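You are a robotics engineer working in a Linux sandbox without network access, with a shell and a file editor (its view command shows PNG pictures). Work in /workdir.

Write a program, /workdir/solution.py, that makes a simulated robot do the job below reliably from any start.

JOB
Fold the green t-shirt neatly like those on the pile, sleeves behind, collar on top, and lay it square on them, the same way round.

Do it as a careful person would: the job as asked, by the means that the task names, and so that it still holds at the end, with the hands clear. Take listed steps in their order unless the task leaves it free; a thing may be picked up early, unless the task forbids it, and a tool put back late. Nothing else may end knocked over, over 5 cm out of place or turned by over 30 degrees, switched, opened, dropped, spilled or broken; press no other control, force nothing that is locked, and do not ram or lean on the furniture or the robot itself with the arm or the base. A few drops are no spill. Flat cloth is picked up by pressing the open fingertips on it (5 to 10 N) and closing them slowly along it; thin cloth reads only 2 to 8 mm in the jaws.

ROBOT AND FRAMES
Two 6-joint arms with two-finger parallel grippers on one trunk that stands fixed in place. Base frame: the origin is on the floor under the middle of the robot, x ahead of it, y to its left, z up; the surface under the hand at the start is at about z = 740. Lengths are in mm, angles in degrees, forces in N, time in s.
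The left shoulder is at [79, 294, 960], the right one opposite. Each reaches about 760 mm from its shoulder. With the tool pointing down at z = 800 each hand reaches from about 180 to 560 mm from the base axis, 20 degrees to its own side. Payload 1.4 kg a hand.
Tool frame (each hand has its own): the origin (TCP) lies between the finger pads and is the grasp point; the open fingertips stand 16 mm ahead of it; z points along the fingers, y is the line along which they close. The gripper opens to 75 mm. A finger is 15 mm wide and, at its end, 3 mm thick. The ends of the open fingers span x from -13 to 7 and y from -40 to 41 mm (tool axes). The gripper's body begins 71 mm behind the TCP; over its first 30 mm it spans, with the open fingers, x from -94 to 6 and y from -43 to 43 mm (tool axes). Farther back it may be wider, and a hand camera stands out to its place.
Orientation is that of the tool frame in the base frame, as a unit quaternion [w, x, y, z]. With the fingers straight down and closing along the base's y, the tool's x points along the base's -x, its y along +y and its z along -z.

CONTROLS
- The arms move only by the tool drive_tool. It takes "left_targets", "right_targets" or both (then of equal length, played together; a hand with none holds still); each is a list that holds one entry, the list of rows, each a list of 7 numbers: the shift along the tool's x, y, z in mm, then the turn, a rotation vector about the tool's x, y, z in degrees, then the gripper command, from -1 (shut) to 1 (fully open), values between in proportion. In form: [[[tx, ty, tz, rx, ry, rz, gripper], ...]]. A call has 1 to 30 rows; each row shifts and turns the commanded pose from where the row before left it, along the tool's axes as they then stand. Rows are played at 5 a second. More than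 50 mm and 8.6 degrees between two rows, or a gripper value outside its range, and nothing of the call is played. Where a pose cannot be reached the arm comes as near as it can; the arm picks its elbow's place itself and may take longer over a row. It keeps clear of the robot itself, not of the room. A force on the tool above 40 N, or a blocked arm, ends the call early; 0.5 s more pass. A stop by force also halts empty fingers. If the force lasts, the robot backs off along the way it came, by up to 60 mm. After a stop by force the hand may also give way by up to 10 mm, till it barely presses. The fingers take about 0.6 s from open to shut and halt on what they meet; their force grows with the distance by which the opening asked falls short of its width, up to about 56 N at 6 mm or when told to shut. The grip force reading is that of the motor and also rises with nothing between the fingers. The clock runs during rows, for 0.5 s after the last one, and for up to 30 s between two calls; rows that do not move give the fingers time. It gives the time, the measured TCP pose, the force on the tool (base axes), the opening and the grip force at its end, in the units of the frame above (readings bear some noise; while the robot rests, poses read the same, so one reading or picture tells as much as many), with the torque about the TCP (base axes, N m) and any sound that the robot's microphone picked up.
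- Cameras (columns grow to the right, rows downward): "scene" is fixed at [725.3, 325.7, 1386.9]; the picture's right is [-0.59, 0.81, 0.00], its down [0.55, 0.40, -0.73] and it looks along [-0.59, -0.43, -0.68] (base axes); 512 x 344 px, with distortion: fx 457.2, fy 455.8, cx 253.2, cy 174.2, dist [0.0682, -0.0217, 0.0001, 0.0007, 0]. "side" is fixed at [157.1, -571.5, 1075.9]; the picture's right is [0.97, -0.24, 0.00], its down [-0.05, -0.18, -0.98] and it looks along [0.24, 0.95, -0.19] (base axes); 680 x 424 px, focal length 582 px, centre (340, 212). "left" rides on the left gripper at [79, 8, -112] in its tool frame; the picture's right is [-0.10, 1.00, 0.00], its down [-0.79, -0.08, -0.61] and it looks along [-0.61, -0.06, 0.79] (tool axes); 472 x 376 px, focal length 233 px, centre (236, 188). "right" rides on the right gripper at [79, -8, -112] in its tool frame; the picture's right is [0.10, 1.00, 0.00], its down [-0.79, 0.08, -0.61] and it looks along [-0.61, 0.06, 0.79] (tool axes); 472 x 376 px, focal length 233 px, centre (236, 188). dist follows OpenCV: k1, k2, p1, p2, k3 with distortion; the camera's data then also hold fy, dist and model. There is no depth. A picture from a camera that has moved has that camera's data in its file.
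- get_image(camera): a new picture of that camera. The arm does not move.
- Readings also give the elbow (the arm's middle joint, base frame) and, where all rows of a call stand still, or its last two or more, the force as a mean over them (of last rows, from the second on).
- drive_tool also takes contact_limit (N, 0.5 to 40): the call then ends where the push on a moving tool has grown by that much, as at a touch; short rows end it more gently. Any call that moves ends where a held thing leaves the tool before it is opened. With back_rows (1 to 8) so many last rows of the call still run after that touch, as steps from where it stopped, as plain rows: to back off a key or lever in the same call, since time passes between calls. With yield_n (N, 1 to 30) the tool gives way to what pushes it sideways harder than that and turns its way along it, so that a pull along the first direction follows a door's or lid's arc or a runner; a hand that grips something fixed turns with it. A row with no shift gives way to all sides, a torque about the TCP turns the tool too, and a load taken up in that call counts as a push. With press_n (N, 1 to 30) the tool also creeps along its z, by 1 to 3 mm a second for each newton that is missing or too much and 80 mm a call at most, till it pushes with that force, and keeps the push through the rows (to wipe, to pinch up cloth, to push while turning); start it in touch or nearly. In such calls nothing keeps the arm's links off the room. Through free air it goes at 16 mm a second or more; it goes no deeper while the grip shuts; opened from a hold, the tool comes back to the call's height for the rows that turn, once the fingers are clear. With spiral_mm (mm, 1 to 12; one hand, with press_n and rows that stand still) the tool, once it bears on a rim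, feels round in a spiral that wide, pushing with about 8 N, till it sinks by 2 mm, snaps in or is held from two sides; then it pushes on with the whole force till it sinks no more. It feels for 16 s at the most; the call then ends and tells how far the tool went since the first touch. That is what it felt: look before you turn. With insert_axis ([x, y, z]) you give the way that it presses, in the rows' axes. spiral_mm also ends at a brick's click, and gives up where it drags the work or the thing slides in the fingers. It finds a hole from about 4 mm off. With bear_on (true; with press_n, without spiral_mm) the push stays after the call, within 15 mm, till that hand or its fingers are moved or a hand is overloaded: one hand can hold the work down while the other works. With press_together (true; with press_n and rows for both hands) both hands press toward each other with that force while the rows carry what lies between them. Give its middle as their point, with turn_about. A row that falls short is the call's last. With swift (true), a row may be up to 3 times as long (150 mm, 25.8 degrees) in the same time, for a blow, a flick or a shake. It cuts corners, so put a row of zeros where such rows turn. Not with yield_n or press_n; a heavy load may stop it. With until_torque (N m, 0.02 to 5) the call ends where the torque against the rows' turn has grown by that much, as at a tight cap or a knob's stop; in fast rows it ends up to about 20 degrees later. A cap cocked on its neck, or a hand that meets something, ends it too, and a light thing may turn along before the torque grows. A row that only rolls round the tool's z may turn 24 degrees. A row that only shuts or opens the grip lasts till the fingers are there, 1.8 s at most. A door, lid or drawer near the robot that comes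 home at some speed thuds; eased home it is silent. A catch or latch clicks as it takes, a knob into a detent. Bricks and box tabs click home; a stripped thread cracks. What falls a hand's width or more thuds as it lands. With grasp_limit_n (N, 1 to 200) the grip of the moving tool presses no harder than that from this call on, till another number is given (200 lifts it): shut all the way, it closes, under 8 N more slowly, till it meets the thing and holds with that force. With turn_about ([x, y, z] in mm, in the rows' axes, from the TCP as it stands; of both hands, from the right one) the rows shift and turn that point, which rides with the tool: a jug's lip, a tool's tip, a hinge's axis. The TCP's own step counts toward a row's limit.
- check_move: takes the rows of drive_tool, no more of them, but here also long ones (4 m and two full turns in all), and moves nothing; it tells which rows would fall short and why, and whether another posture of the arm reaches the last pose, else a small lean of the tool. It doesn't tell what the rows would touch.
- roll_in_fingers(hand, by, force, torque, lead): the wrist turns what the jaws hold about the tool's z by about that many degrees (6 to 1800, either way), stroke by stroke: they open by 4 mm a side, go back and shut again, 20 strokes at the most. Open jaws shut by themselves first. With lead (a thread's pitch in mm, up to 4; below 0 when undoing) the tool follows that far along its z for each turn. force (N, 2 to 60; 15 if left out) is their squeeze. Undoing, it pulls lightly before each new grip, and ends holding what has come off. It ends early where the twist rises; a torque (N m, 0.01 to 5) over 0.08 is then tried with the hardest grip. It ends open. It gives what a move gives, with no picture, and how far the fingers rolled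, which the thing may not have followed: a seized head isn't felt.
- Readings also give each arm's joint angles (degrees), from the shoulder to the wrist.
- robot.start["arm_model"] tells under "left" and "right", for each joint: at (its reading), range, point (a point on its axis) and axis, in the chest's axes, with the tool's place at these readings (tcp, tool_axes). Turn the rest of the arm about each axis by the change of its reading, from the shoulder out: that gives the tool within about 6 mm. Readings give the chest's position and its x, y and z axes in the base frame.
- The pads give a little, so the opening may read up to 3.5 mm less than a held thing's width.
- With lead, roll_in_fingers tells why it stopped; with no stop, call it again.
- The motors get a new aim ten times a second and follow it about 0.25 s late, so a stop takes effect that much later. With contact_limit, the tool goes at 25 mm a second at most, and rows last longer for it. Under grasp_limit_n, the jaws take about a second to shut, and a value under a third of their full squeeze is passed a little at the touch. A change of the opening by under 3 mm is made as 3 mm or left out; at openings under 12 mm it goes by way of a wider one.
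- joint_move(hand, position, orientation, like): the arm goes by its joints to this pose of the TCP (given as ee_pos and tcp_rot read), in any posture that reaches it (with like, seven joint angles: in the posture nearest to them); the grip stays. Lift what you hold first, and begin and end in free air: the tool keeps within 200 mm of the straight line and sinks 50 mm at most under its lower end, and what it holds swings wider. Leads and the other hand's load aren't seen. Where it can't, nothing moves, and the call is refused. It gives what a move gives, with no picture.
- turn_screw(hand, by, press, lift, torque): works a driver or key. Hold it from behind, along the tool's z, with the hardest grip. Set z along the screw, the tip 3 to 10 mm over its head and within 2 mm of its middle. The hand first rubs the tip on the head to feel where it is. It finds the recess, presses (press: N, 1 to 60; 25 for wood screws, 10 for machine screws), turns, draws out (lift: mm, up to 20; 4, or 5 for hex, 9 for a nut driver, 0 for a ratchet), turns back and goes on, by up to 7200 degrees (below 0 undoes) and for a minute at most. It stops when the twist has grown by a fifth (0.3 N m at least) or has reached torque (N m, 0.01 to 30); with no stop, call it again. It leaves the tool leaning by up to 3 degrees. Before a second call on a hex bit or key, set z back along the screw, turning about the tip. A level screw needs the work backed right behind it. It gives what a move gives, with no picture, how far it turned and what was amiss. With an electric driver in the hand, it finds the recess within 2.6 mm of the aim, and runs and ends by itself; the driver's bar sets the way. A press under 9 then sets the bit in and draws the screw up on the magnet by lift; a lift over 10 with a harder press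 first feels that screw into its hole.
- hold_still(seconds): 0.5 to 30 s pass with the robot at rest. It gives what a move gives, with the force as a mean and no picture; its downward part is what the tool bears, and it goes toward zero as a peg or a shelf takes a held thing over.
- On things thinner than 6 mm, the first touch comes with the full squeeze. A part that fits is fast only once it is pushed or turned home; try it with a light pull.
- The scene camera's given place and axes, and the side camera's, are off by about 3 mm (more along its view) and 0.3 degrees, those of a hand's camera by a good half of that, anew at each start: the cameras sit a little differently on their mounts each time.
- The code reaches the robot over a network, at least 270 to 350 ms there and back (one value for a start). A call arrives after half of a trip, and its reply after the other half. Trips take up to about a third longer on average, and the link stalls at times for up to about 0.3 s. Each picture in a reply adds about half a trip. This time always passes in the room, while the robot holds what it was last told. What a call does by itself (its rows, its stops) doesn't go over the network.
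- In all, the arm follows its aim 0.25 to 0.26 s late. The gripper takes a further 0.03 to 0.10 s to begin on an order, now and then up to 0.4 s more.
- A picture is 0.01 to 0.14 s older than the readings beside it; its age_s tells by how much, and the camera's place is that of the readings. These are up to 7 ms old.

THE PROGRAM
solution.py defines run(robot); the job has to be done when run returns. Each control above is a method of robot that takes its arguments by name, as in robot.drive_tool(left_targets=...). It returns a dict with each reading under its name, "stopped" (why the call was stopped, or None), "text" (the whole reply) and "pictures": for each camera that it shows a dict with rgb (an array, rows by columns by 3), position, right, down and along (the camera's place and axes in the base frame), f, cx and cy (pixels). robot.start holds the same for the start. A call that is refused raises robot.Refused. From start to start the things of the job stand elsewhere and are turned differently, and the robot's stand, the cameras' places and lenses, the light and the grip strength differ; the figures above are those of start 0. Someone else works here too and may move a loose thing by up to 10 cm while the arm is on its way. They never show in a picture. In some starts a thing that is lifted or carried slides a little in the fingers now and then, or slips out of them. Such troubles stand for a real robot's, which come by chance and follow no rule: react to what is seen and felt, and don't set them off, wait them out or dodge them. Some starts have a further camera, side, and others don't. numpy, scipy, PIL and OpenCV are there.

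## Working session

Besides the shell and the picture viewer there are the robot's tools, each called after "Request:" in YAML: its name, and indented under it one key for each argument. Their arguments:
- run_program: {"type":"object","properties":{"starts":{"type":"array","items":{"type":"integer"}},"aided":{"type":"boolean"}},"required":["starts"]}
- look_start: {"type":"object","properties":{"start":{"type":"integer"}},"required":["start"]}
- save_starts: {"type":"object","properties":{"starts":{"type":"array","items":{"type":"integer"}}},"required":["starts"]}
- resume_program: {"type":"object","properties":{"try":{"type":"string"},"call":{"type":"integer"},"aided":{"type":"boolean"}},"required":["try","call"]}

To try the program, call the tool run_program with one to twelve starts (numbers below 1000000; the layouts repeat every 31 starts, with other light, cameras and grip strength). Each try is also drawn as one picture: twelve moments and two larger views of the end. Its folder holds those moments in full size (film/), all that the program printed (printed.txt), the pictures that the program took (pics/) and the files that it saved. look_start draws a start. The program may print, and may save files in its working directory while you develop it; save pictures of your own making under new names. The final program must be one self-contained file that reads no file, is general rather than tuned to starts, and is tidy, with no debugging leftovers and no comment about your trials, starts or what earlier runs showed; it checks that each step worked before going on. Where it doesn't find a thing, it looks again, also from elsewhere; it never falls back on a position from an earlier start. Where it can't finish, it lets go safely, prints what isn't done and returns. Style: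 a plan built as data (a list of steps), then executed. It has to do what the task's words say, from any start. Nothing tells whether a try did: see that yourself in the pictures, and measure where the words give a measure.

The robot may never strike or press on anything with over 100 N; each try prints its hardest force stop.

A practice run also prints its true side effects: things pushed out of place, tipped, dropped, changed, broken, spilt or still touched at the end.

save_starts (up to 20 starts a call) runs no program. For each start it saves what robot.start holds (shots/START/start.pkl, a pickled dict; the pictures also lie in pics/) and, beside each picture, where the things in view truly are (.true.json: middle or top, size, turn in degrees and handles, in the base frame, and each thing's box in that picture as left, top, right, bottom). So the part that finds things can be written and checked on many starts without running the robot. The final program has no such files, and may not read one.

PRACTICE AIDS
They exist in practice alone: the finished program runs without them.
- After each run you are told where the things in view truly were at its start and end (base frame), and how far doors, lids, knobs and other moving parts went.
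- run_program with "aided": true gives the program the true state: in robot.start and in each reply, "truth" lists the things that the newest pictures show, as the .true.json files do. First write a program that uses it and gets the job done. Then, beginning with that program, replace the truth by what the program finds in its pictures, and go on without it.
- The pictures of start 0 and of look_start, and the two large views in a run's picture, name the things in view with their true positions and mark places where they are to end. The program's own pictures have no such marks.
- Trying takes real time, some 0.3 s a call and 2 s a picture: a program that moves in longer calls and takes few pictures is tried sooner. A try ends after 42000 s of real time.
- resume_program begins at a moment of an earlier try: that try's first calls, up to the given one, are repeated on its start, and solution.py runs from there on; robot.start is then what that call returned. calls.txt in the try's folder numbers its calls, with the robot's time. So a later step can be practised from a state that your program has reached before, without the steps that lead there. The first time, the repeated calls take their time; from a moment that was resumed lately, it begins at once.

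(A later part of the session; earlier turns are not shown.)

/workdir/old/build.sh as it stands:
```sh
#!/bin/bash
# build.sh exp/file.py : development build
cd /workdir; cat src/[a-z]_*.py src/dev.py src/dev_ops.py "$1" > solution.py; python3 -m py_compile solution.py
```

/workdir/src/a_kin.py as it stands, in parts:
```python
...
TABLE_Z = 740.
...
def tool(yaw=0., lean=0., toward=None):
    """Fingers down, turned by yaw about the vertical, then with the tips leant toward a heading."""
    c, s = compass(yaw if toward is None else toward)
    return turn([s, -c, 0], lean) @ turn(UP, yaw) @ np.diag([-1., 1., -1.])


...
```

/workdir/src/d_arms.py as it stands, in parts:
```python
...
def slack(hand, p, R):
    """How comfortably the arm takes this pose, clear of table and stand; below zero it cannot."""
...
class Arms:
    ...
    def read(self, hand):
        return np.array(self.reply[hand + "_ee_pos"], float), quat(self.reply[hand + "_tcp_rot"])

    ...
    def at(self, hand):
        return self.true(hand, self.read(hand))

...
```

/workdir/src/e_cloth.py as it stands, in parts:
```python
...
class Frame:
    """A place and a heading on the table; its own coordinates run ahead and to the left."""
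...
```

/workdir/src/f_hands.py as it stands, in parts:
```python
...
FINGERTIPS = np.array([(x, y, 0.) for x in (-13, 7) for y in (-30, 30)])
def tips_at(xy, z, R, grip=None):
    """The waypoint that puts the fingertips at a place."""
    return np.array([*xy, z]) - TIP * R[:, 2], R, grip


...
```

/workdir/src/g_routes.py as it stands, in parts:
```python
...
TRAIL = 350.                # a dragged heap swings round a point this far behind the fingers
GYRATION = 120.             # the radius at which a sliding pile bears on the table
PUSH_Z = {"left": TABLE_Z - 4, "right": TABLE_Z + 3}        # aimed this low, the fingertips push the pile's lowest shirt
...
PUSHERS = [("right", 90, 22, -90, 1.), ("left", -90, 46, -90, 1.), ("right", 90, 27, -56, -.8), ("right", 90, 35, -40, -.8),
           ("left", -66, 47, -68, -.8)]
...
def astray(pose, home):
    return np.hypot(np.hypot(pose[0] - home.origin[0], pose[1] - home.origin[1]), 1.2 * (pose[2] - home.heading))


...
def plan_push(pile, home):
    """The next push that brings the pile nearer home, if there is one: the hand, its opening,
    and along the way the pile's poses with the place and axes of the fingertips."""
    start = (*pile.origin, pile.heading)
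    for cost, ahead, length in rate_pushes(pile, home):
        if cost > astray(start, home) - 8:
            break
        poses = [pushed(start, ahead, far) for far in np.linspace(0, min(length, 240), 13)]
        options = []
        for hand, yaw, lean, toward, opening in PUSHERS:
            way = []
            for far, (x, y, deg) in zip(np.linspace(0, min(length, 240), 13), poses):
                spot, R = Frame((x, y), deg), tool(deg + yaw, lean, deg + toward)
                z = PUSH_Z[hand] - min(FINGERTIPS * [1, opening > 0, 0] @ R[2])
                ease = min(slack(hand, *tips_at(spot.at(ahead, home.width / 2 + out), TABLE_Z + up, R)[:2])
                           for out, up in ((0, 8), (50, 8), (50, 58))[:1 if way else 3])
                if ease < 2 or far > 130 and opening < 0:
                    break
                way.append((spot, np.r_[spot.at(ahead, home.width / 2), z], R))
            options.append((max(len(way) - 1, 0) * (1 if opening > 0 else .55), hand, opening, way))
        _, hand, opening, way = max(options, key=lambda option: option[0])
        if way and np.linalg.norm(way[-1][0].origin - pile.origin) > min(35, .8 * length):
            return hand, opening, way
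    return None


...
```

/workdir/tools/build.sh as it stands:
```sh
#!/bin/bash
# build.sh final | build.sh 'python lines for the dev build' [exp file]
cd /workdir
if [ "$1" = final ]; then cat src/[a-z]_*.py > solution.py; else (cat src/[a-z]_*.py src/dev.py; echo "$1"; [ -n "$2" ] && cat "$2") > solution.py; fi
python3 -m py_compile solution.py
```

```bash
cd /workdir; cat src/a_kin.py src/c_eyes.py
```

```text
import copy

import cv2
import numpy as np
from scipy import ndimage as ndi
from scipy.spatial import cKDTree
from scipy.spatial.transform import Rotation as Rot

# ---------------------------------------------------------------- the robot's geometry

HANDS = ("left", "right")
SIGN = {"left": 1.0, "right": -1.0}
OTHER = {"left": "right", "right": "left"}
LOW = np.array([-148., -88., 2., -88., 2., -118.])
HIGH = np.array([173., 118., 175., 88., 178., 118.])
WRIST_TO_TCP = np.array([44., 0., 166.3])
TIP = 16.                        # the fingertips stand this far ahead of the TCP
TABLE_Z = 740.
STAND = (170., 800., 430.)       # the robot's own stand: front, underside, half width
UP = np.array([0., 0., 1.])


class Trouble(Exception):
    """A step has gone wrong; the text says how."""


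class Again(Trouble):
    """Nothing is spoilt, but the step has to start over from a new look."""


def unit(v):
    v = np.asarray(v, float)
    return v / max(np.linalg.norm(v), 1e-9)


def excess(value):
    return np.clip(value, 0, None)


def heading(v):
    return float(np.degrees(np.arctan2(v[1], v[0])))


def compass(deg):
    return np.array([np.cos(np.radians(deg)), np.sin(np.radians(deg))])


def spin(deg):
    c, s = compass(deg)
    return np.array([[c, -s], [s, c]])


def wrap(deg, period=360.):
    return (deg + period / 2) % period - period / 2


def quat(q):
    return Rot.from_quat([q[1], q[2], q[3], q[0]]).as_matrix()


def turn(axis, deg):
    x, y, z = unit(axis)
    K = np.array([[0, -z, y], [z, 0, -x], [-y, x, 0]])
    a = np.radians(deg)
    return np.eye(3) + np.sin(a) * K + (1 - np.cos(a)) * K @ K


def rotvec(R):
    return Rot.from_matrix(R).as_rotvec(degrees=True)


def tool(yaw=0., lean=0., toward=None):
    """Fingers down, turned by yaw about the vertical, then with the tips leant toward a heading."""
    c, s = compass(yaw if toward is None else toward)
    return turn([s, -c, 0], lean) @ turn(UP, yaw) @ np.diag([-1., 1., -1.])


def shoulder(hand):
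    return np.array([60., 300. * SIGN[hand], 960.])


def fk(hand, q):
    s = SIGN[hand]
    a2, a3, a4 = np.radians(np.cumsum(q[1:4]))
    r = 20 + 264 * np.sin(a2) + 245 * np.sin(a3) - 60 * np.cos(a3) + 74 * np.sin(a4)
    h = 264 * np.cos(a2) + 245 * np.cos(a3) + 60 * np.sin(a3) + 74 * np.cos(a4)
    Z = turn(UP, -s * q[0])
    R = Z @ turn([0, 1, 0], np.degrees(a4)) @ turn([1, 0, 0], -s * (q[4] - 90)) @ turn(UP, -s * q[5])
    return shoulder(hand) + Z @ [r, 0, h] + R @ WRIST_TO_TCP, R


def ik(hand, p, R):
    """The joint angles for a TCP pose (or many sets of axes), and the mm of stretch that the arm has to spare."""
    s = SIGN[hand]
    w = np.asarray(p, float) - R @ WRIST_TO_TCP - shoulder(hand)
    az = np.arctan2(w[..., 1], w[..., 0])
    c, n = np.cos(az)[..., None], np.sin(az)[..., None]
    rad, lat, up = c * R[..., 0, :] + n * R[..., 1, :], c * R[..., 1, :] - n * R[..., 0, :], R[..., 2, :]
    a4 = (np.arctan2(rad[..., 2], up[..., 2]) + np.pi / 2) % (2 * np.pi) - np.pi / 2
    x0 = np.cos(a4)[..., None] * rad - np.sin(a4)[..., None] * up
    q5 = np.pi / 2 + s * np.arcsin(np.clip(lat[..., 2], -1, 1))
    q6 = -s * np.arctan2(-x0[..., 1], x0[..., 0])
    r, h = np.hypot(w[..., 0], w[..., 1]) - 20 - 74 * np.sin(a4), w[..., 2] - 74 * np.cos(a4)
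    d, l1, l2 = np.hypot(r, h), 264., np.hypot(245., 60.)
    e = np.arccos(np.clip((d * d - l1 * l1 - l2 * l2) / (2 * l1 * l2), -1, 1))
    q2 = np.arctan2(r, h) - np.arctan2(l2 * np.sin(e), l1 + l2 * np.cos(e))
    q3 = e + np.arctan2(60., 245.)
    return np.degrees(np.stack([-s * az, q2, q3, a4 - q2 - q3, q5, q6], -1)), l1 + l2 - d


def sag(hand, q):
    """What gravity adds to the joint readings: the shoulder gives, and the wrist's play is taken up."""
    a2, a3, a4 = np.radians(np.cumsum(q[1:4]))
    out = (264 * np.sin(a2) * 2.7 + (245 * np.sin(a3) - 60 * np.cos(a3)) * 2.1) / 1000
    side = -np.sin(np.radians(q[4] - 90)) * np.cos(a4)
    return np.array([0, .42 * out, 0, .25 * np.tanh(6 * np.sin(a4)), -.33 * np.tanh(5 * side), 0])


def skeleton(hand, p, R):
    """Points along the arm, from the shoulder to the TCP, for a pose or for many sets of axes."""
    q = ik(hand, p, R)[0]
    a2, a3, a4 = np.moveaxis(np.radians(np.cumsum(q[..., 1:4], -1)), -1, 0)
    out = 20 + np.cumsum([0 * a2, 264 * np.sin(a2), -60 * np.cos(a3), 245 * np.sin(a3), 74 * np.sin(a4)], 0)
    up = np.cumsum([0 * a2, 264 * np.cos(a2), 60 * np.sin(a3), 245 * np.cos(a3), 74 * np.cos(a4)], 0)
    c, s = compass(-SIGN[hand] * q[..., 0])
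    joints = np.array([*shoulder(hand) + np.stack([c * out, s * out, up], -1), p + R @ [-44, 0, -80], p + 0 * R[..., 0]])
    return np.moveaxis(np.concatenate(np.linspace(joints[:-1], joints[1:], 6)), 0, -2)


def clearance(hand, p, R, other):
    """How near the arm comes to the other arm's skeleton."""
    return cKDTree(other).query(skeleton(hand, p, R))[0].min(-1)


def reach(hand, xy):
    return float(np.linalg.norm(np.asarray(xy, float)[:2] - shoulder(hand)[:2]))


# ---------------------------------------------------------------- pictures

# Outline of the open left gripper in its own camera, as slopes of the rays; the right one is its mirror image.
OWN_FINGERS = (np.array([(172, 160), (178, 178), (177, 300), (238, 298), (240, 270), (308, 265), (297, 150),
                         (322, 175), (395, 225), (432, 275), (385, 340), (385, 400), (115, 400), (115, 335),
                         (66, 275), (110, 230), (152, 192)]) - [236., 188.]) / 233.4


class View:
    """One picture, with its camera's data and its colours measured against the table's wood."""

    def __init__(self, name, pic, wood):
        self.name, self.rgb = name, np.asarray(pic["rgb"])[..., :3]
        self.f = np.array([pic["f"], pic.get("fy", pic["f"])], float)
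        self.centre = np.array([pic["cx"], pic["cy"]], float) - .5
        self.dist = np.asarray(pic.get("dist", np.zeros(5)), float)
        u, _, vt = np.linalg.svd(np.array([pic["right"], pic["down"], pic["along"]], float).T)
        self.told = self.pose = (np.array(pic["position"], float), u @ vt)
        a, b, light = self.chroma()
        woody = (a > .1) & (b < -.2) & (light > 50)
        if name not in wood and woody.sum() > 3000:
            wood[name] = (float(np.median(a[woody])), float(np.median(b[woody])))
        self.wood = wood.get(name, (.25, -.35))

    def chroma(self):
        im = cv2.GaussianBlur(self.rgb.astype(np.float32), (0, 0), .7) + 4
        return np.log(im[..., 0] / im[..., 1]), np.log(im[..., 2] / im[..., 1]), im[..., 1]

    def unblocked(self):
        m = np.zeros(self.rgb.shape[:2], np.uint8)
        if self.name in HANDS:
            cv2.fillPoly(m, [np.int32(OWN_FINGERS * [SIGN[self.name], 1] * self.f + self.centre)], 1)
            m = cv2.dilate(m, np.ones((15, 15), np.uint8))
        return m == 0

    def classes(self):
        """Masks of wood, green cloth and yellow print."""
        a, b, light = self.chroma()
        a, b, free = a - self.wood[0], b - self.wood[1], self.unblocked()
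        yellow = (b < -.22) & (a > -.22) & (light > 40) & free
        wood = (a > -.17) & (b - .7 * a < .2) & (light > 20) & ~yellow & free
        green = (a <= -.17) & (b + 1.1 * a < -.1) & (b < .24) & (light > 14) & ~yellow & free
        return wood, green, yellow

    def rays(self, uv):
        """Unit rays in the camera's frame."""
        if len(uv) == 0:
            return np.zeros((0, 3))
        K = np.array([[self.f[0], 0, self.centre[0]], [0, self.f[1], self.centre[1]], [0, 0, 1]])
        xy = cv2.undistortPoints(np.asarray(uv, float).reshape(-1, 1, 2), K, self.dist)[:, 0]
        d = np.c_[xy, np.ones(len(xy))]
        return d / np.linalg.norm(d, axis=1, keepdims=True)

    def project(self, points):
        d = (points - self.pose[0].astype(points.dtype)) @ self.pose[1].astype(points.dtype)
        z = np.maximum(d[..., 2], 1)
        x, y = d[..., 0] / z, d[..., 1] / z
        r = np.minimum(x * x + y * y, 1.5)
        k1, k2, p1, p2, k3 = map(float, self.dist)
        x, y = x * k + 2 * p1 * x * y + p2 * (r + 2 * x * x), y * k + p1 * (r + 2 * y * y) + 2 * p2 * x * y
        uv = np.stack([x * float(self.f[0]) + float(self.centre[0]), y * float(self.f[1]) + float(self.centre[1])], -1)
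        uv[(d[..., 2] < 20) | (r >= 1.5) & bool(self.dist.any())] = -99
        return uv

    def table_edges(self):
        """Rays to points on the rim of the wood, and to points one pixel outside them."""
        wood, green, yellow = self.classes()
        wood = cv2.morphologyEx(np.uint8(wood), cv2.MORPH_OPEN, np.ones((5, 5), np.uint8))
        n, label, stats, _ = cv2.connectedComponentsWithStats(wood)
        wood = np.isin(label, [i for i in range(1, n) if stats[i, 4] > 1500])
        green = cv2.morphologyEx(np.uint8(green), cv2.MORPH_OPEN, np.ones((4, 4), np.uint8))
        bad = cv2.dilate(green | np.uint8(~self.unblocked()), np.ones((9, 9), np.uint8)) > 0
        bad[:5] = bad[-5:] = bad[:, :5] = bad[:, -5:] = True
        P, N = [np.zeros((0, 2))], [np.zeros((0, 2))]
        for c in cv2.findContours(np.uint8(wood), cv2.RETR_EXTERNAL, cv2.CHAIN_APPROX_NONE)[0]:
            c = c[:, 0]
            ahead, behind = np.roll(c, -6, 0), np.roll(c, 6, 0)
            span = np.linalg.norm(ahead - behind, axis=1)
            k = (np.linalg.norm(ahead + behind - 2 * c, axis=1) < 2.5) & (span > 8) & ~bad[c[:, 1], c[:, 0]]
            k &= np.arange(len(c)) % 6 == 0
            P.append(c[k])
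            N.append((ahead - behind)[k][:, ::-1] * [-1, 1] / span[k, None])
        P, N, steps = np.vstack(P), np.vstack(N), np.arange(-4, 4.01, .25)
        im = cv2.GaussianBlur(self.rgb.astype(np.float32), (0, 0), .7)
        warm = im[..., 0] - im[..., 2] * np.exp(self.wood[0] - self.wood[1] - .46)
        across = P[:, None] + N[:, None] * steps[:, None]
        profile = sum(ndi.map_coordinates(warm, (across + N[:, None, ::-1] * [j, -j]).T[::-1], order=1).T
                      for j in (-2, 0, 2))
        fall = np.clip(-np.gradient(profile, axis=1), 0, None)
        fall = np.clip(fall - .5 * fall.max(1, keepdims=True, initial=0), 0, None) + 1e-9
        P = P + N * ((fall * steps).sum(1) / fall.sum(1))[:, None]
        return self.rays(P), self.rays(P + N)


class Rig:
    """The hidden errors of arms and cameras, found by fitting the table's four edges in many pictures."""

    # near, far, right and left edge and turn of the table; per arm six joints and the camera's mount; scene camera
    PRIOR = np.r_[np.zeros(5), np.tile([0, -.1, 0, 0, 0, 0, 0, 0, 0, 0, 0, 0], 2), np.zeros(6)]
    SPREAD = np.r_[99, 99, 99, 99, .3, np.tile([.25, .5, .6, 2, 2, 4, 1, 1, 1, .12, .12, .12], 2), 2, 2, 2, .2, .2, .2]

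    def __init__(self, start):
        self.x, self.wood, self.mount = self.PRIOR.copy(), {}, {}
        for h in HANDS:
            c, A = View(h, start["pictures"][h], self.wood).told
            R = quat(start[h + "_tcp_rot"])
            self.mount[h] = (R.T @ (c - start[h + "_ee_pos"]), R.T @ A)

    @property
    def table(self):
        return self.x[:4]

    def offsets(self, hand):
        return self.x[5:11] if hand == "left" else self.x[17:23]

    def true_joints(self, hand, q):
        return q + self.offsets(hand) + sag(hand, q)

    def read_joints(self, hand, q):
        q = q - self.offsets(hand)
        return q - sag(hand, q)

    def view(self, name, pic):
        v = View(name, pic, self.wood)
        if name in HANDS:
            R = v.told[1] @ self.mount[name][1].T
            q = ik(name, v.told[0] - R @ self.mount[name][0], R)[0]
            v.joints = q + sag(name, q)
        v.own = {"left": np.r_[5:17], "right": np.r_[17:29]}.get(name, np.r_[29:35])
        v.pose = self.camera(v, self.x[v.own])
        return v

    def camera(self, v, z):
        if v.name not in HANDS:
            return v.told[0] + z[:3], turn(z[3:], np.linalg.norm(z[3:])) @ v.told[1]
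        p, R = fk(v.name, v.joints + z[:6])
        place, axes = self.mount[v.name]
        return p + R @ (place + z[6:9]), R @ turn(z[9:], np.linalg.norm(z[9:])) @ axes

    @staticmethod
    def outside(pose, rays, table):
        """By what angle each ray passes outside each of the table's four edges."""
        Z = turn(UP, table[4])
        at = np.array([[table[0] - 500, 0, 0], [table[1] - 500, 0, 0], [0, table[2], 0], [0, table[3], 0]]) @ Z.T
        along = np.array([Z[:, 1], -Z[:, 1], -Z[:, 0], Z[:, 0]])
        n = np.cross(along, at + [500, 0, TABLE_Z] - pose[0])
        return rays @ pose[1].T @ (n / np.linalg.norm(n, axis=1, keepdims=True)).T

    @staticmethod
    def on_table(pose, rays):
        d = rays @ pose[1].T
        return pose[0][:2] + d[:, :2] * ((TABLE_Z - pose[0][2]) / np.minimum(d[:, 2], -1e-3))[:, None]

    def fit(self, views):
        """Returns the share of rim points that the fit explains."""
        seen = [(v, *v.table_edges()) for v in views]
        seen = [s for s in seen if len(s[1]) > 5]
        if len(seen) < 6:
            return 0.
        at = np.vstack([self.on_table(v.told, d) for v, d, _ in seen])
        out = np.vstack([self.on_table(v.told, e) for v, _, e in seen]) - at
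        out /= np.linalg.norm(out, axis=1, keepdims=True) + 1e-9
        x = self.PRIOR.copy()
        for k, (axis, sign) in enumerate(((0, -1), (0, 1), (1, -1), (1, 1))):
            beyond = ((at - [500, 0])[:, axis] * sign > 200) & (np.abs(at).max(1) < 1200)
            side = at[(out[:, axis] * sign > .8) & beyond, axis]
            if len(side) < 10:
                return 0.
            x[k] = side[np.argmax((np.abs(side[:, None] - side) < 30).sum(1))]
        prior = x.copy()
        for scale in (30, 20, 15, 10, 7, 5, 3, 2, 1.5, 1, 1, .7, .7, .7):
            H, g, misses = np.diag(self.SPREAD ** -2.), (x - prior) / self.SPREAD ** 2, []
            for v, d, e in seen:
                used = np.r_[0:5, v.own]
                z = x[used]
                pose = self.camera(v, z[5:])
                r = v.f[0] * self.outside(pose, d, z)
                facing = v.f[0] * self.outside(pose, e, z) - r
                miss = np.abs(r) + 1e3 * (facing < .5 * np.abs(facing).max())
                spot = self.on_table(pose, d)
                passing = spot + (pose[0][:2] - spot) * (STAND[1] - TABLE_Z) / (pose[0][2] - TABLE_Z)
                hidden = (passing[:, 0] < STAND[0] + 8) & (np.abs(passing[:, 1]) < STAND[2] + 20)
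                rows, edge = np.arange(len(d)), miss.argmin(1)
                miss, r = miss[rows, edge], r[rows, edge]
                w = (1 + (miss / scale) ** 2) ** -2 / max(scale, 1) ** 2 * np.where(hidden, .01, 1)
                J = np.array([v.f[0] * self.outside(self.camera(v, z[5:] + dz[5:]), d, z + dz)[rows, edge] - r
                              for dz in np.eye(len(z)) * 1e-3]).T * 1e3
                H[np.ix_(used, used)] += J.T @ (J * w[:, None])
                g[used] += J.T @ (w * r)
                misses.append(miss[~hidden])
            x -= np.linalg.solve(H, g)
        self.x = x
        for v in views:
            v.pose = self.camera(v, x[v.own])
        return float(np.mean(np.concatenate(misses) < 1.))


class TopView:
    """Several pictures laid together on a level plane; rows run toward the robot, columns to its right."""

    CELL, X0, Y0, SHAPE = 2., 960., 760., (430, 830)

    def __init__(self, views, table, z=TABLE_Z + 3):
        rows, cols = np.indices(self.SHAPE, dtype=np.float32)
        grid = np.stack([self.X0 - self.CELL * rows, self.Y0 - self.CELL * cols, np.full_like(rows, z)], -1)
        X, Y = grid[..., 0], grid[..., 1]
        self.table = (X > table[0] - 10) & (X < table[1]) & (Y > table[2] - 30) & (Y < table[3] + 10)
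        votes = np.zeros(self.SHAPE + (3,), np.float32)
        for v in views:
            inner = cv2.distanceTransform(np.pad(np.uint8(v.unblocked()), 1), cv2.DIST_L2, 3)[1:-1, 1:-1]
            layers = np.dstack([*v.classes(), np.minimum(inner / 10, 1)]).astype(np.float32)
            layers = cv2.remap(layers, v.project(grid), None, cv2.INTER_LINEAR)
            ray = grid - np.float32(v.pose[0])
            far = np.linalg.norm(ray, axis=-1)
            weight = layers[..., 3] * (np.abs(ray[..., 2]) / far) ** 6 * (2.2 * v.f[0] / far) ** 2
            votes += np.float32(weight[..., None] * layers[..., :3])
        wood, cloth = votes[..., 0], votes[..., 1] + votes[..., 2]
        self.seen = wood + cloth > .02
        mask = np.uint8((cloth > 1.3 * wood) & (cloth > .01) & self.table)
        mask = cv2.morphologyEx(mask, cv2.MORPH_CLOSE, disc(3))
        self.cloth = cv2.morphologyEx(np.uint8(ndi.binary_fill_holes(mask)), cv2.MORPH_OPEN, disc(2)) > 0
        self.print = (votes[..., 2] > .4 * (wood + cloth)) & ndi.binary_erosion(self.cloth, iterations=3)

    def covers(self, eye, height):
        """What the cloth may hide if it stands this high, seen by an eye at a place and a height over the plane."""
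        maps = [cv2.getRotationMatrix2D(tuple(self.cell(eye[:2])), 0, eye[2] / max(eye[2] - dz, 30))
                for dz in np.linspace(0, height, 5)]
        return np.any([cv2.warpAffine(np.uint8(self.cloth), M, self.SHAPE[::-1]) for M in maps], axis=0)

    @classmethod
    def cell(cls, xy):
        """Column and row of points."""
        xy = np.asarray(xy, float)
        return np.stack([cls.Y0 - xy[..., 1], cls.X0 - xy[..., 0]], -1) / cls.CELL

    @classmethod
    def place(cls, cells):
        cells = np.asarray(cells, float)
        return np.stack([cls.X0 - cls.CELL * cells[..., 1], cls.Y0 - cls.CELL * cells[..., 0]], -1)


def disc(radius):
    return cv2.getStructuringElement(cv2.MORPH_ELLIPSE, (2 * radius + 1, 2 * radius + 1))
```

```bash
cd /workdir; python3 - <<'E'
import re
p='src/g_routes.py'; s=open(p).read()
s=s.replace("GYRATION = 120. ","GYRATION = 135. ")
old=s[s.index("        poses = [pushed(start, ahead, far) for far in np.linspace(0, min(length, 240), 13)]"):s.index("            options.append((max(len(way) - 1, 0)")]
new='''        stage = np.linspace(0, min(length, 150, max(70, .6 * astray(start, home))), 9)
        options = []
        for hand, yaw, lean, toward, opening in PUSHERS:
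            way = []
            for x, y, deg in (pushed(start, ahead, far) for far in stage):
                spot, R = Frame((x, y), deg), tool(deg + yaw, lean, deg + toward)
                z = PUSH_Z[hand] - min(FINGERTIPS * [1, opening > 0, 0] @ R[2])
                ease = min(slack(hand, *tips_at(spot.at(ahead, home.width / 2 + out), TABLE_Z + up, R)[:2])
                           for out, up in ((0, 8), (50, 8), (50, 58))[:1 if way else 3])
                if ease < 2:
                    break
                way.append((spot, np.r_[spot.at(ahead, home.width / 2), z], R))
'''
s=s.replace(old,new)
open(p,'w').write(s)
E
tools/build.sh 'LAST=99' >/dev/null; time python3 tools/pushsim.py
```

```text
0 [493, -439, 6] [500, -190] -10 1.1s LRR[-8, 4] +4 | LRR[-10, -1] +3 | llrR[6, -1] -3 | llR[13, 3] -5 | LRR[19, 4] +5
1 [410, -487, 2] [440, -160] -10 1.1s LRR[-12, 4] +3 | LRR[-23, 1] +7 | LrR[-26, 18] -1 <<< | LLRRR[6, -1] +0 | LRR[-11, -1] +7
2 [441, -371, -8] [470, -200] -10 1.1s lLr[15, 12] +2 | LR[-11, 6] +3 | LRr[-3, -2] +1 | llR[4, -2] +1 | lL[1, 8] +0
3 [420, -440, 13] [440, -170] -10 1.1s LLR[-42, -5] +10 <<< | lLR[-9, 0] +1 | lLR[-5, 4] -2 | lRR[-25, -15] +2 | lLR[-14, -1] +5
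4 [433, -474, 9] [440, -210] -10 1.1s LRR[-13, -10] +6 | LRR[-26, 3] +1 | LRR[-5, 1] +3 | LLR[2, -4] +2 | LRR[3, 5] -1
5 [467, -442, -11] [510, -180] -10 1.1s lrr[10, 0] -0 | Lrr[5, 1] +3 | LrR[-10, 1] +2 | Lrr[11, -8] -3 | lrr[7, 3] -1
6 [438, -549, -8] [500, -180] -10 1.1s lrrR[-10, 1] -1 | lrRR[16, -14] -3 | lrRR[14, 1] -2 | lRRR[16, 7] +5 | lrRR[2, -1] +1
7 [470, -484, 7] [470, -180] -10 1.1s LLR[-9, 1] +10 | LRR[0, 6] +3 | LRR[-9, -2] +5 | LRR[1, 8] +2 | LRR[25, 9] -0
8 [457, -507, 15] [450, -160] -10 1.1s LLR[-26, -1] +14 | LRRR[14, -8] -1 | LRR[-47, -11] +8 <<< | LRRR[-4, -4] +5 | lRRR[-6, 2] +0
9 [465, -433, 14] [460, -200] -10 1.1s LLR[-10, -3] +6 | LRR[-7, 0] +1 | LRR[3, -4] +2 | LR[-40, 6] +7 <<< | LRR[-5, -3] +0
10 [484, -494, -8] [500, -190] -10 1.1s LRR[4, -2] +3 | LRR[-2, -5] +15 | lrR[9, 6] +1 | lRR[4, -2] +3 | LRrR[2, 0] -0
11 [461, -612, 1] [490, -190] -10 1.1s LrRR[12, -3] -2 | LrRR[1, 6] +2 | lrRR[-14, -2] +2 | LrRrR[13, -10] -7 | lRRR[-3, -3] +1
12 [485, -416, -18] [520, -180] -10 1.1s LRr[-10, -9] +10 | LRr[0, 0] +4 | lLr[3, -1] +4 | LLr[1, -5] +8 | llrrr[3, 1] +1
13 [485, -453, 14] [470, -190] -10 1.1s LRR[-9, -1] +9 | LRR[-14, -19] +3 | LLR[5, -4] +5 | LLR[0, 0] +8 | LLR[-38, -26] +14 <<<
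14 [396, -424, -18] [460, -170] -10 1.1s Lrr[2, -10] -4 | LrR[-7, 1] +6 | LrR[4, -6] -1 | LrR[-6, 2] +1 | lrr[14, -8] -0
15 [454, -407, 11] [450, -170] -10 1.1s LrR[8, 4] -2 | LRR[-8, -6] +1 | LRR[-30, -17] +11 <<< | LRR[-2, 6] +1 | LRR[-10, -2] +2
16 [439, -606, 19] [490, -170] -10 1.1s lrRRR[-10, -5] -6 | lrRRR[-4, -5] -6 | llrRR[0, -5] -7 | llrRRR[3, -7] -6 | lrRR[-5, 12] -6
17 [532, -421, 9] [520, -180] -10 1.1s llrR[11, -2] -4 | LRR[-5, 0] +6 | LRR[-14, -10] +8 | lRR[7, 1] +1 | LRR[-3, -3] +6
18 [512, -459, 4] [490, -180] -10 1.1s LRR[-13, -4] +4 | LRR[8, -3] -4 | LRR[15, 0] +1 | LRRR[-3, 4] +1 | LRR[10, 13] +6
19 [373, -344, 1] [440, -150] -10 1.1s lL[-10, 11] -8 | lllR[25, -9] -6 | LLR[0, 3] -3 | lllL[14, -4] -9 | llLR[9, 0] -2
20 [446, -497, -4] [470, -200] -10 1.1s LRR[-11, -2] +4 | lRRR[4, -2] +7 | LRR[7, -5] +1 | LRRR[11, -4] -0 | LRR[20, -5] +3
21 [461, -454, -5] [490, -190] -10 1.1s llR[2, 8] +0 | LRR[11, 17] +11 | lrr[24, 2] -12 | LRR[0, -3] +4 | LRR[3, 3] +1
22 [427, -459, -11] [470, -200] -10 1.1s LRR[18, -1] +3 | lrr[7, 5] +5 | LRR[-2, 3] +3 | LrR[4, 1] -1 | lRR[2, -9] +1
23 [547, -419, 10] [520, -180] -10 1.1s LRR[-10, -2] +12 | lrR[-3, -10] -1 | LRR[9, 0] +5 | lRR[2, 2] +2 | LRRR[-10, -9] +6
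24 [425, -394, -17] [480, -170] -10 1.1s llrR[7, -4] -0 | lllrr[8, -2] -0 | llr[29, 6] -1 | llrr[9, -12] -5 | llrr[27, -20] -7 <<<
25 [447, -454, 6] [450, -160] -10 1.1s LLR[5, 11] +2 | LLRR[-11, 7] +7 | LrRR[-8, -5] +0 | LRR[7, 21] +3 | LRR[11, 3] +1
26 [447, -633, 0] [500, -190] -14 1.1s lrrRR[-12, 0] +3 | lrRR[12, -1] -2 | llrrRR[11, 1] -3 | lRRR[6, 5] -4 | lrRrR[-14, 0] -4
27 [508, -446, -12] [500, -190] -10 1.1s LRr[-3, -5] +8 | LrR[-3, -12] +7 | LRr[4, -20] +10 | LRr[-21, -8] +10 | LRr[-6, 1] -1
28 [416, -592, -2] [470, -190] -14 1.1s lrRR[7, -5] +1 | LRRR[0, 2] +0 | lrRR[-8, 2] +4 | lRRR[5, 5] +1 | lrRR[-3, -5] +2
29 [426, -433, -12] [470, -180] -10 1.1s lrr[11, 8] +0 | LRR[10, -14] +2 | LrR[10, -4] -2 | lrR[12, -8] -1 | Lrr[-3, 1] +2
30 [461, -547, -3] [490, -190] -10 1.1s LRRR[-8, -9] +12 | lrRR[-11, 2] +2 | LRRR[23, -4] -3 | LrrR[5, 3] +1 | LrRR[5, -2] +1
real	0m43.578s
user	0m36.461s
sys	0m6.969s
```

```bash
cd /workdir; cat tools/dry.py; cat tools/build.sh; cat tools/lib.py
```

```text
"""dry.py layout... : runs the dev build of solution.py against a fake robot and a fake world"""
import sys,os,pickle,time,numpy as np,cv2,io,contextlib
from scipy.spatial.transform import Rotation as Rot
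src=open('/workdir/solution.py').read();LAY=pickle.load(open('/workdir/layouts.pkl','rb'));S=pickle.load(open('/workdir/shapes.pkl','rb'))
HALF=np.array([(0,0),(130,0),(200,-50),(300,-40),(300,0),(350,150),(368,166),(338,200),(338,280),(368,314),(350,330),(300,460),(0,470)],float)
BODY=lambda w:np.array([(-410,-232),(20,-235),(10,-290),(110,-320),(220,-240),(262,-74),(235,0),(200,w),(-400,w)],float)
LAY[19]['pile'][:]=[373,-344,1]
for n in map(int,sys.argv[1:]) if sys.argv[1:] else sorted(LAY):
    d=f'/tmp/dry/x_start{n}';os.makedirs(d,exist_ok=True);os.chdir(d);open('log.txt','w')
    G={'__name__':'sol'};exec(compile(src,'solution.py','exec'),G);L=LAY[n%31];spin=G['spin'];step=G['STEP']
    st=pickle.load(open(f'/workdir/shots/{n%31}/start.pkl','rb'));W=dict(shirt=L['heap'].copy(),pile=L['pile'].copy(),awake=0)
    class Fake:
        class Refused(Exception): pass
        start=dict(st);clock=0
        pose={h:(np.array(st[h+'_ee_pos'],float),G['quat'](st[h+'_tcp_rot'])) for h in G['HANDS']};gap={'left':75,'right':75}
        def reply(s,text=''):
            r=dict(s.start,clock=s.clock,stopped=None,text=text)
            for h,(p,R) in s.pose.items():
                q=Rot.from_matrix(R).as_quat();r[h+'_ee_pos']=list(p);r[h+'_tcp_rot']=[q[3],*q[:3]];r[h+'_finger_gap']=s.gap[h]
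            return r
        def drive_tool(s,**k):
            m=3 if k.get('swift') else 1;was=dict(s.pose)
            for h in G['HANDS']:
                if h+'_targets' not in k: continue
                rows=k[h+'_targets'][0];assert 1<=len(rows)<=30
                for r in rows:
                    assert np.linalg.norm(r[:3])<=50*m and np.linalg.norm(r[3:6])<=8.6*m and -1<=r[6]<=1,r
                    p,R=s.pose[h];s.pose[h]=(p+R@r[:3],R@Rot.from_rotvec(r[3:6],degrees=True).as_matrix());s.gap[h]=max(6,37.5*(1+r[6]))
            s.clock+=.2*len(rows)+.8
            if min(s.gap.values())<10: W['awake']+=.2*len(rows)+.8
            (p0,R0),(p1,R1)=was['right'],s.pose['right'];t0,t1=p0+16*R0[:,2],p1+16*R1[:,2]
            if step[0] in('fetch_pile','make_room') and max(t0[2],t1[2])<765: W['pile']+=[*(t1-t0)[:2],(G['yaw_of'](R1)-G['yaw_of'](R0))*.72];W['pile'][:2]-=(22*G['unit']((t1-t0)[:2])-[14,0])*(np.linalg.norm((t1-t0)[:2])>30)
            if step[0]=='return_pile' and max(t0[2],t1[2])<748: pass
            for h in [h for h in G['HANDS'] if step[0]=='return_pile' and h+'_targets' in k]:
                p,R=was[h]
                for r in k[h+'_targets'][0]:
                    p,R=p+R@r[:3],R@Rot.from_rotvec(r[3:6],degrees=True).as_matrix();t=p+16*R[:,2]
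                    if t[2]>750: continue
                    for s_ in list((1,-1))*30:
                        P=G['Frame'](W['pile'][:2],W['pile'][2]);a,l=P.local(t[:2]+s_*37*R[:2,1]);pen=min(150-l,2)
                        if pen>0: d=pen/(1+a*a/16000);W['pile']=np.r_[P.at(0,-d),P.heading-np.degrees(d*a/16000)]
            return s.reply()
        def hold_still(s,seconds): s.clock+=seconds;return s.reply()
        def get_image(s,camera): return dict(stopped=None,text='',clock=s.clock,pictures={camera:st['pictures'][camera]})
    def top(self,views,table,z=743):
        c=W['pile'];self.cloth=G['footprint'](c[:2]+S['pile']@spin(c[2]).T)
        if W['shirt'] is not None: self.cloth|=G['footprint'](W['shirt'])
        self.seen=np.ones_like(self.cloth);self.print=G['footprint'](G['Frame'](c[:2] if 'text' not in W else W['text'].at(52),0).box(50,100))
    G['TopView'].__init__=top
    G['Rig'].fit=lambda self,V:(self.x.__setitem__(slice(0,4),L['table']),.9)[1]
    G['read_lettering']=lambda v,sign,z:W['text'] if hasattr(v,'call') and W.get('hov')==v.call-1 or step[0] in('spread',) else None
    hov=G['Hands'].hover
    def hovered(s,*a,**k): hov(s,*a,**k);W['hov']=G['_calls'][0]
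    G['Hands'].hover=hovered
    H=G['Hands'];span,tips,release,haul=H.span,H.tips,H.release,H.haul
    H.span=lambda s:min(span(s),{'spread':556,'fold_across':412}.get(step[0],285))
    H.tips=lambda s,h:np.maximum(tips(s,h),[-1e9,-1e9,779 if step[0] in('fetch_pile','make_room') else 0])
    def hauled(s,tracks,*aa):
        a={h:s.tips(h)[:2] for h in tracks};haul(s,tracks,*aa)
        if step[0]=='draw_heap_near':
            sh=s.tips('right')[:2]-a['right'];ax=ax0=G['heading'](W['shirt'].mean(0)-a['right'])
            for _ in range(8): ax-=np.degrees(G['compass'](ax+90)@sh/8/350)
            W['shirt']=a['right']+sh+(W['shirt']-a['right'])@spin(ax-ax0).T
    def released(s,*hands,**k):
        m=(s.at('left')[0]+s.at('right')[0])[:2]/2;r=s.at('right')[0][:2];hd=G['heading'](m-r)-90;release(s,*hands,**k);W['awake']+=5
        F=G['Frame']
        if step[0]=='spread': W['text']=F(m+[-166,-93],-93.5);W['shirt']=W['text'].origin+BODY(200)@spin(-93.5).T
        if step[0]=='straighten': W['text']=F((r[0]+208,W['text'].origin[1]),-90);W['shirt']=W['text'].origin+BODY(238)@spin(-90).T
        if step[0]=='fold_across': W['shirt']=r+(HALF-[18,20])@spin(hd).T;W['text']=F(F(r,hd).at(77,220),hd)
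        if step[0]=='fold_sides': W['shirt']=None;W['text']=F(F(W['pile'][:2],W['pile'][2]).at(-85),W['pile'][2])
    H.haul,H.release=hauled,released
    t=time.time();f=Fake();o=io.StringIO()
    with contextlib.redirect_stdout(o): G['run'](f)
    flags=[];cur=''
    import re
    for l in open('log.txt'):
        if l.startswith('=='): cur=l[3:-1]
        flags+=['%s:%s %s'%(cur,l.split()[0],m) for m in re.findall(r'(?:NEAR|SLACK|LOWX|DIP) -?\d+',l)]
    flags=[x for x in flags if 'DIP 877' not in x and 'SLACK -1' != x[-8:]]
    print(n,'sim',round(f.clock),'awake',round(W['awake']),'cpu',round(time.time()-t),flags,re.sub(r'(span|A|stack) [^;]*;','',o.getvalue()).strip()[-330:],flush=True)
#!/bin/bash
# build.sh final | build.sh 'python lines for the dev build' [exp file]
cd /workdir
if [ "$1" = final ]; then cat src/[a-z]_*.py > solution.py; else (cat src/[a-z]_*.py src/dev.py; echo "$1"; [ -n "$2" ] && cat "$2") > solution.py; fi
python3 -m py_compile solution.py
import sys,glob,pickle,json,os,time
sys.path.insert(0,'/workdir/tools')
from pics import load
from mont import mont
for _f in sorted(glob.glob('/workdir/src/[a-z]_*.py')): exec(compile(open(_f).read(),_f,'exec'))
np.set_printoptions(precision=2,suppress=True,linewidth=200)
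def start_of(n): return pickle.load(open(f'/workdir/shots/{n%31}/start.pkl','rb'))
def views_of(rig,fs): return [rig.view(f[:-4].split('_')[-1],load(f)) for f in fs]
def rig_of(d):
    rig=Rig.__new__(Rig);n=d.rstrip('/').split('start')[1]
    rig.__dict__.update(pickle.load(open((glob.glob(d+'/rig.pkl') or sorted(glob.glob(f'/workdir/runs/*_start{n}/rig.pkl')))[-1],'rb')));return rig
def sweep_of(npz):
    """rig and views behind a topNN file"""
    d=os.path.dirname(npz);rig=rig_of(d);calls=np.load(npz)['calls']
    looks=[int(l.split()[0]) for l in open(d+'/calls.txt') if 'get_image' in l]
    fs=[f for f in sorted(glob.glob(d+'/pics/*.png'),key=lambda f:int(os.path.basename(f).split('_')[0])) if not os.path.basename(f).startswith('000_')]
    m=dict(zip(looks[::-1],fs[::-1]));return rig,views_of(rig,[m[c] for c in calls])
```

```bash
cd /workdir; python3 - <<'E'
p='tools/dry.py'; s=open(p).read()
s=s.replace("if t[2]>750: continue\n                    for s_ in list((1,-1))*30:","if t[2]>757: continue\n                    for s_ in list((1,-1) if r[6]>0 else (0,0))*30:")
open(p,'w').write(s)
E
(python3 tools/dry.py 0 1 2 3 4 5 6 7 8 9 10 11 12 13 14 15 > /tmp/d1.txt 2>&1 &  python3 tools/dry.py 16 17 18 19 20 21 22 23 24 25 26 27 28 29 30 > /tmp/d2.txt 2>&1; wait); cat /tmp/d1.txt /tmp/d2.txt | cut -c1-260
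```

```text
0 sim 300 awake 103 cpu 12 [] staging [500, -190] -10.0;   home [-3, 3] -1
1 sim 322 awake 103 cpu 12 [] staging [440, -160] -10.0;   home [4, -16] -1
2 sim 323 awake 112 cpu 12 [] staging [470, -190] -10.0;   home [-2, -8] -1
3 sim 322 awake 103 cpu 13 [] staging [440, -210] -10.0;   home [4, -12] 1
4 sim 322 awake 103 cpu 13 [] staging [440, -210] -10.0;   home [4, -10] 0
5 sim 323 awake 126 cpu 13 [] staging [510, -180] -10.0;   home [-5, -15] 1
6 sim 324 awake 126 cpu 12 [] staging [500, -180] -10.0;   home [-2, -10] 2
7 sim 301 awake 93 cpu 11 [] staging [470, -180] -10.0;   home [-3, -9] 2
8 sim 302 awake 94 cpu 13 [] staging [450, -160] -10.0;   home [4, -15] 1
9 sim 278 awake 92 cpu 12 [] staging [460, -200] -10.0;   home [0, -4] 0
10 sim 321 awake 103 cpu 11 [] staging [500, -190] -10.0;   home [-5, -9] 2
11 sim 346 awake 113 cpu 12 [] staging [490, -190] -10.0;   home [2, -12] -1
12 sim 302 awake 126 cpu 11 [] staging [520, -180] -10.0;   home [-6, -7] -1
13 sim 325 awake 103 cpu 12 [] staging [470, -190] -10.0;   home [-2, -10] 1
14 sim 322 awake 112 cpu 12 [] staging [460, -170] -10.0;   home [-3, -9] -1
15 sim 304 awake 93 cpu 9 ['spread:c58 LOWX 227'] staging [450, -170] -10.0;   home [-3, -13] 1
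16 sim 325 awake 93 cpu 12 [] staging [440, -180] -10.0;   home [2, -10] -6
17 sim 326 awake 104 cpu 12 [] staging [520, -180] -10.0;   home [-9, 0] 2
18 sim 323 awake 103 cpu 13 [] staging [490, -180] -10.0;   home [3, -14] 0
19 sim 344 awake 128 cpu 12 [] staging [440, -150] -10.0;   home [-6, -12] -3
20 sim 300 awake 93 cpu 12 ['spread:c54 LOWX 213', 'spread:c56 LOWX 213', 'spread:c57 LOWX 213', 'spread:c58 LOWX 209'] staging [470, -200] -10.0;   home [-5, -11] 1
21 sim 300 awake 102 cpu 11 [] staging [490, -190] -10.0;   home [-4, -16] 1
22 sim 299 awake 102 cpu 13 [] staging [470, -200] -10.0;   home [-4, -10] 0
23 sim 349 awake 104 cpu 14 [] staging [520, -180] -10.0;   home [2, -11] 0
24 sim 302 awake 126 cpu 10 [] staging [480, -170] -10.0;   home [-1, -2] -1
25 sim 323 awake 103 cpu 12 [] staging [450, -160] -10.0;   home [-1, -13] 2
26 sim 346 awake 127 cpu 12 [] staging [500, -190] -14.0;   home [1, -17] 1
27 sim 323 awake 121 cpu 12 [] staging [500, -190] -10.0;   home [-3, -12] -2
28 sim 325 awake 94 cpu 13 [] staging [470, -190] -14.0;   home [-2, -11] 0
29 sim 325 awake 113 cpu 13 [] staging [470, -180] -10.0;   home [-3, -11] 0
30 sim 324 awake 114 cpu 13 [] staging [490, -190] -10.0;   home [-3, -2] 2
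```

```bash
cd /workdir; tail -3 solution.py; grep -n "LOWX" /tmp/dry/x_start20/log.txt | cut -c1-200; ls runs | tail -3
```

```text
        except Exception: pass
    log('wall', int(time.time() - _T0)); print('; '.join(NOTE)[-420:])
LAST=99
39:c54 37s r0 n6    LOWX 213  | l [214, 108, 859] l29 e[0, 0, 0] F[1, 0, 0] g48.8
40:c56 38s r0 n3    LOWX 213  | l [214, 108, 772] l29 e[0, 0, 0] F[1, 0, 0] g48.8
41:c57 41s r0 n11    LOWX 213  | l [214, 108, 755] l29 e[0, 0, 0] F[1, 0, 0] g6.0
43:c58 45s r0 n14    LOWX 209  | l [416, 335, 1051] l15 e[0, 0, 0] F[1, 0, 0] g6.0 | r [414, -157, 1050] l25 e[0, 0, 0] F[0, -1, 0] g6.0
036_start551
036_start553
036_start554
```

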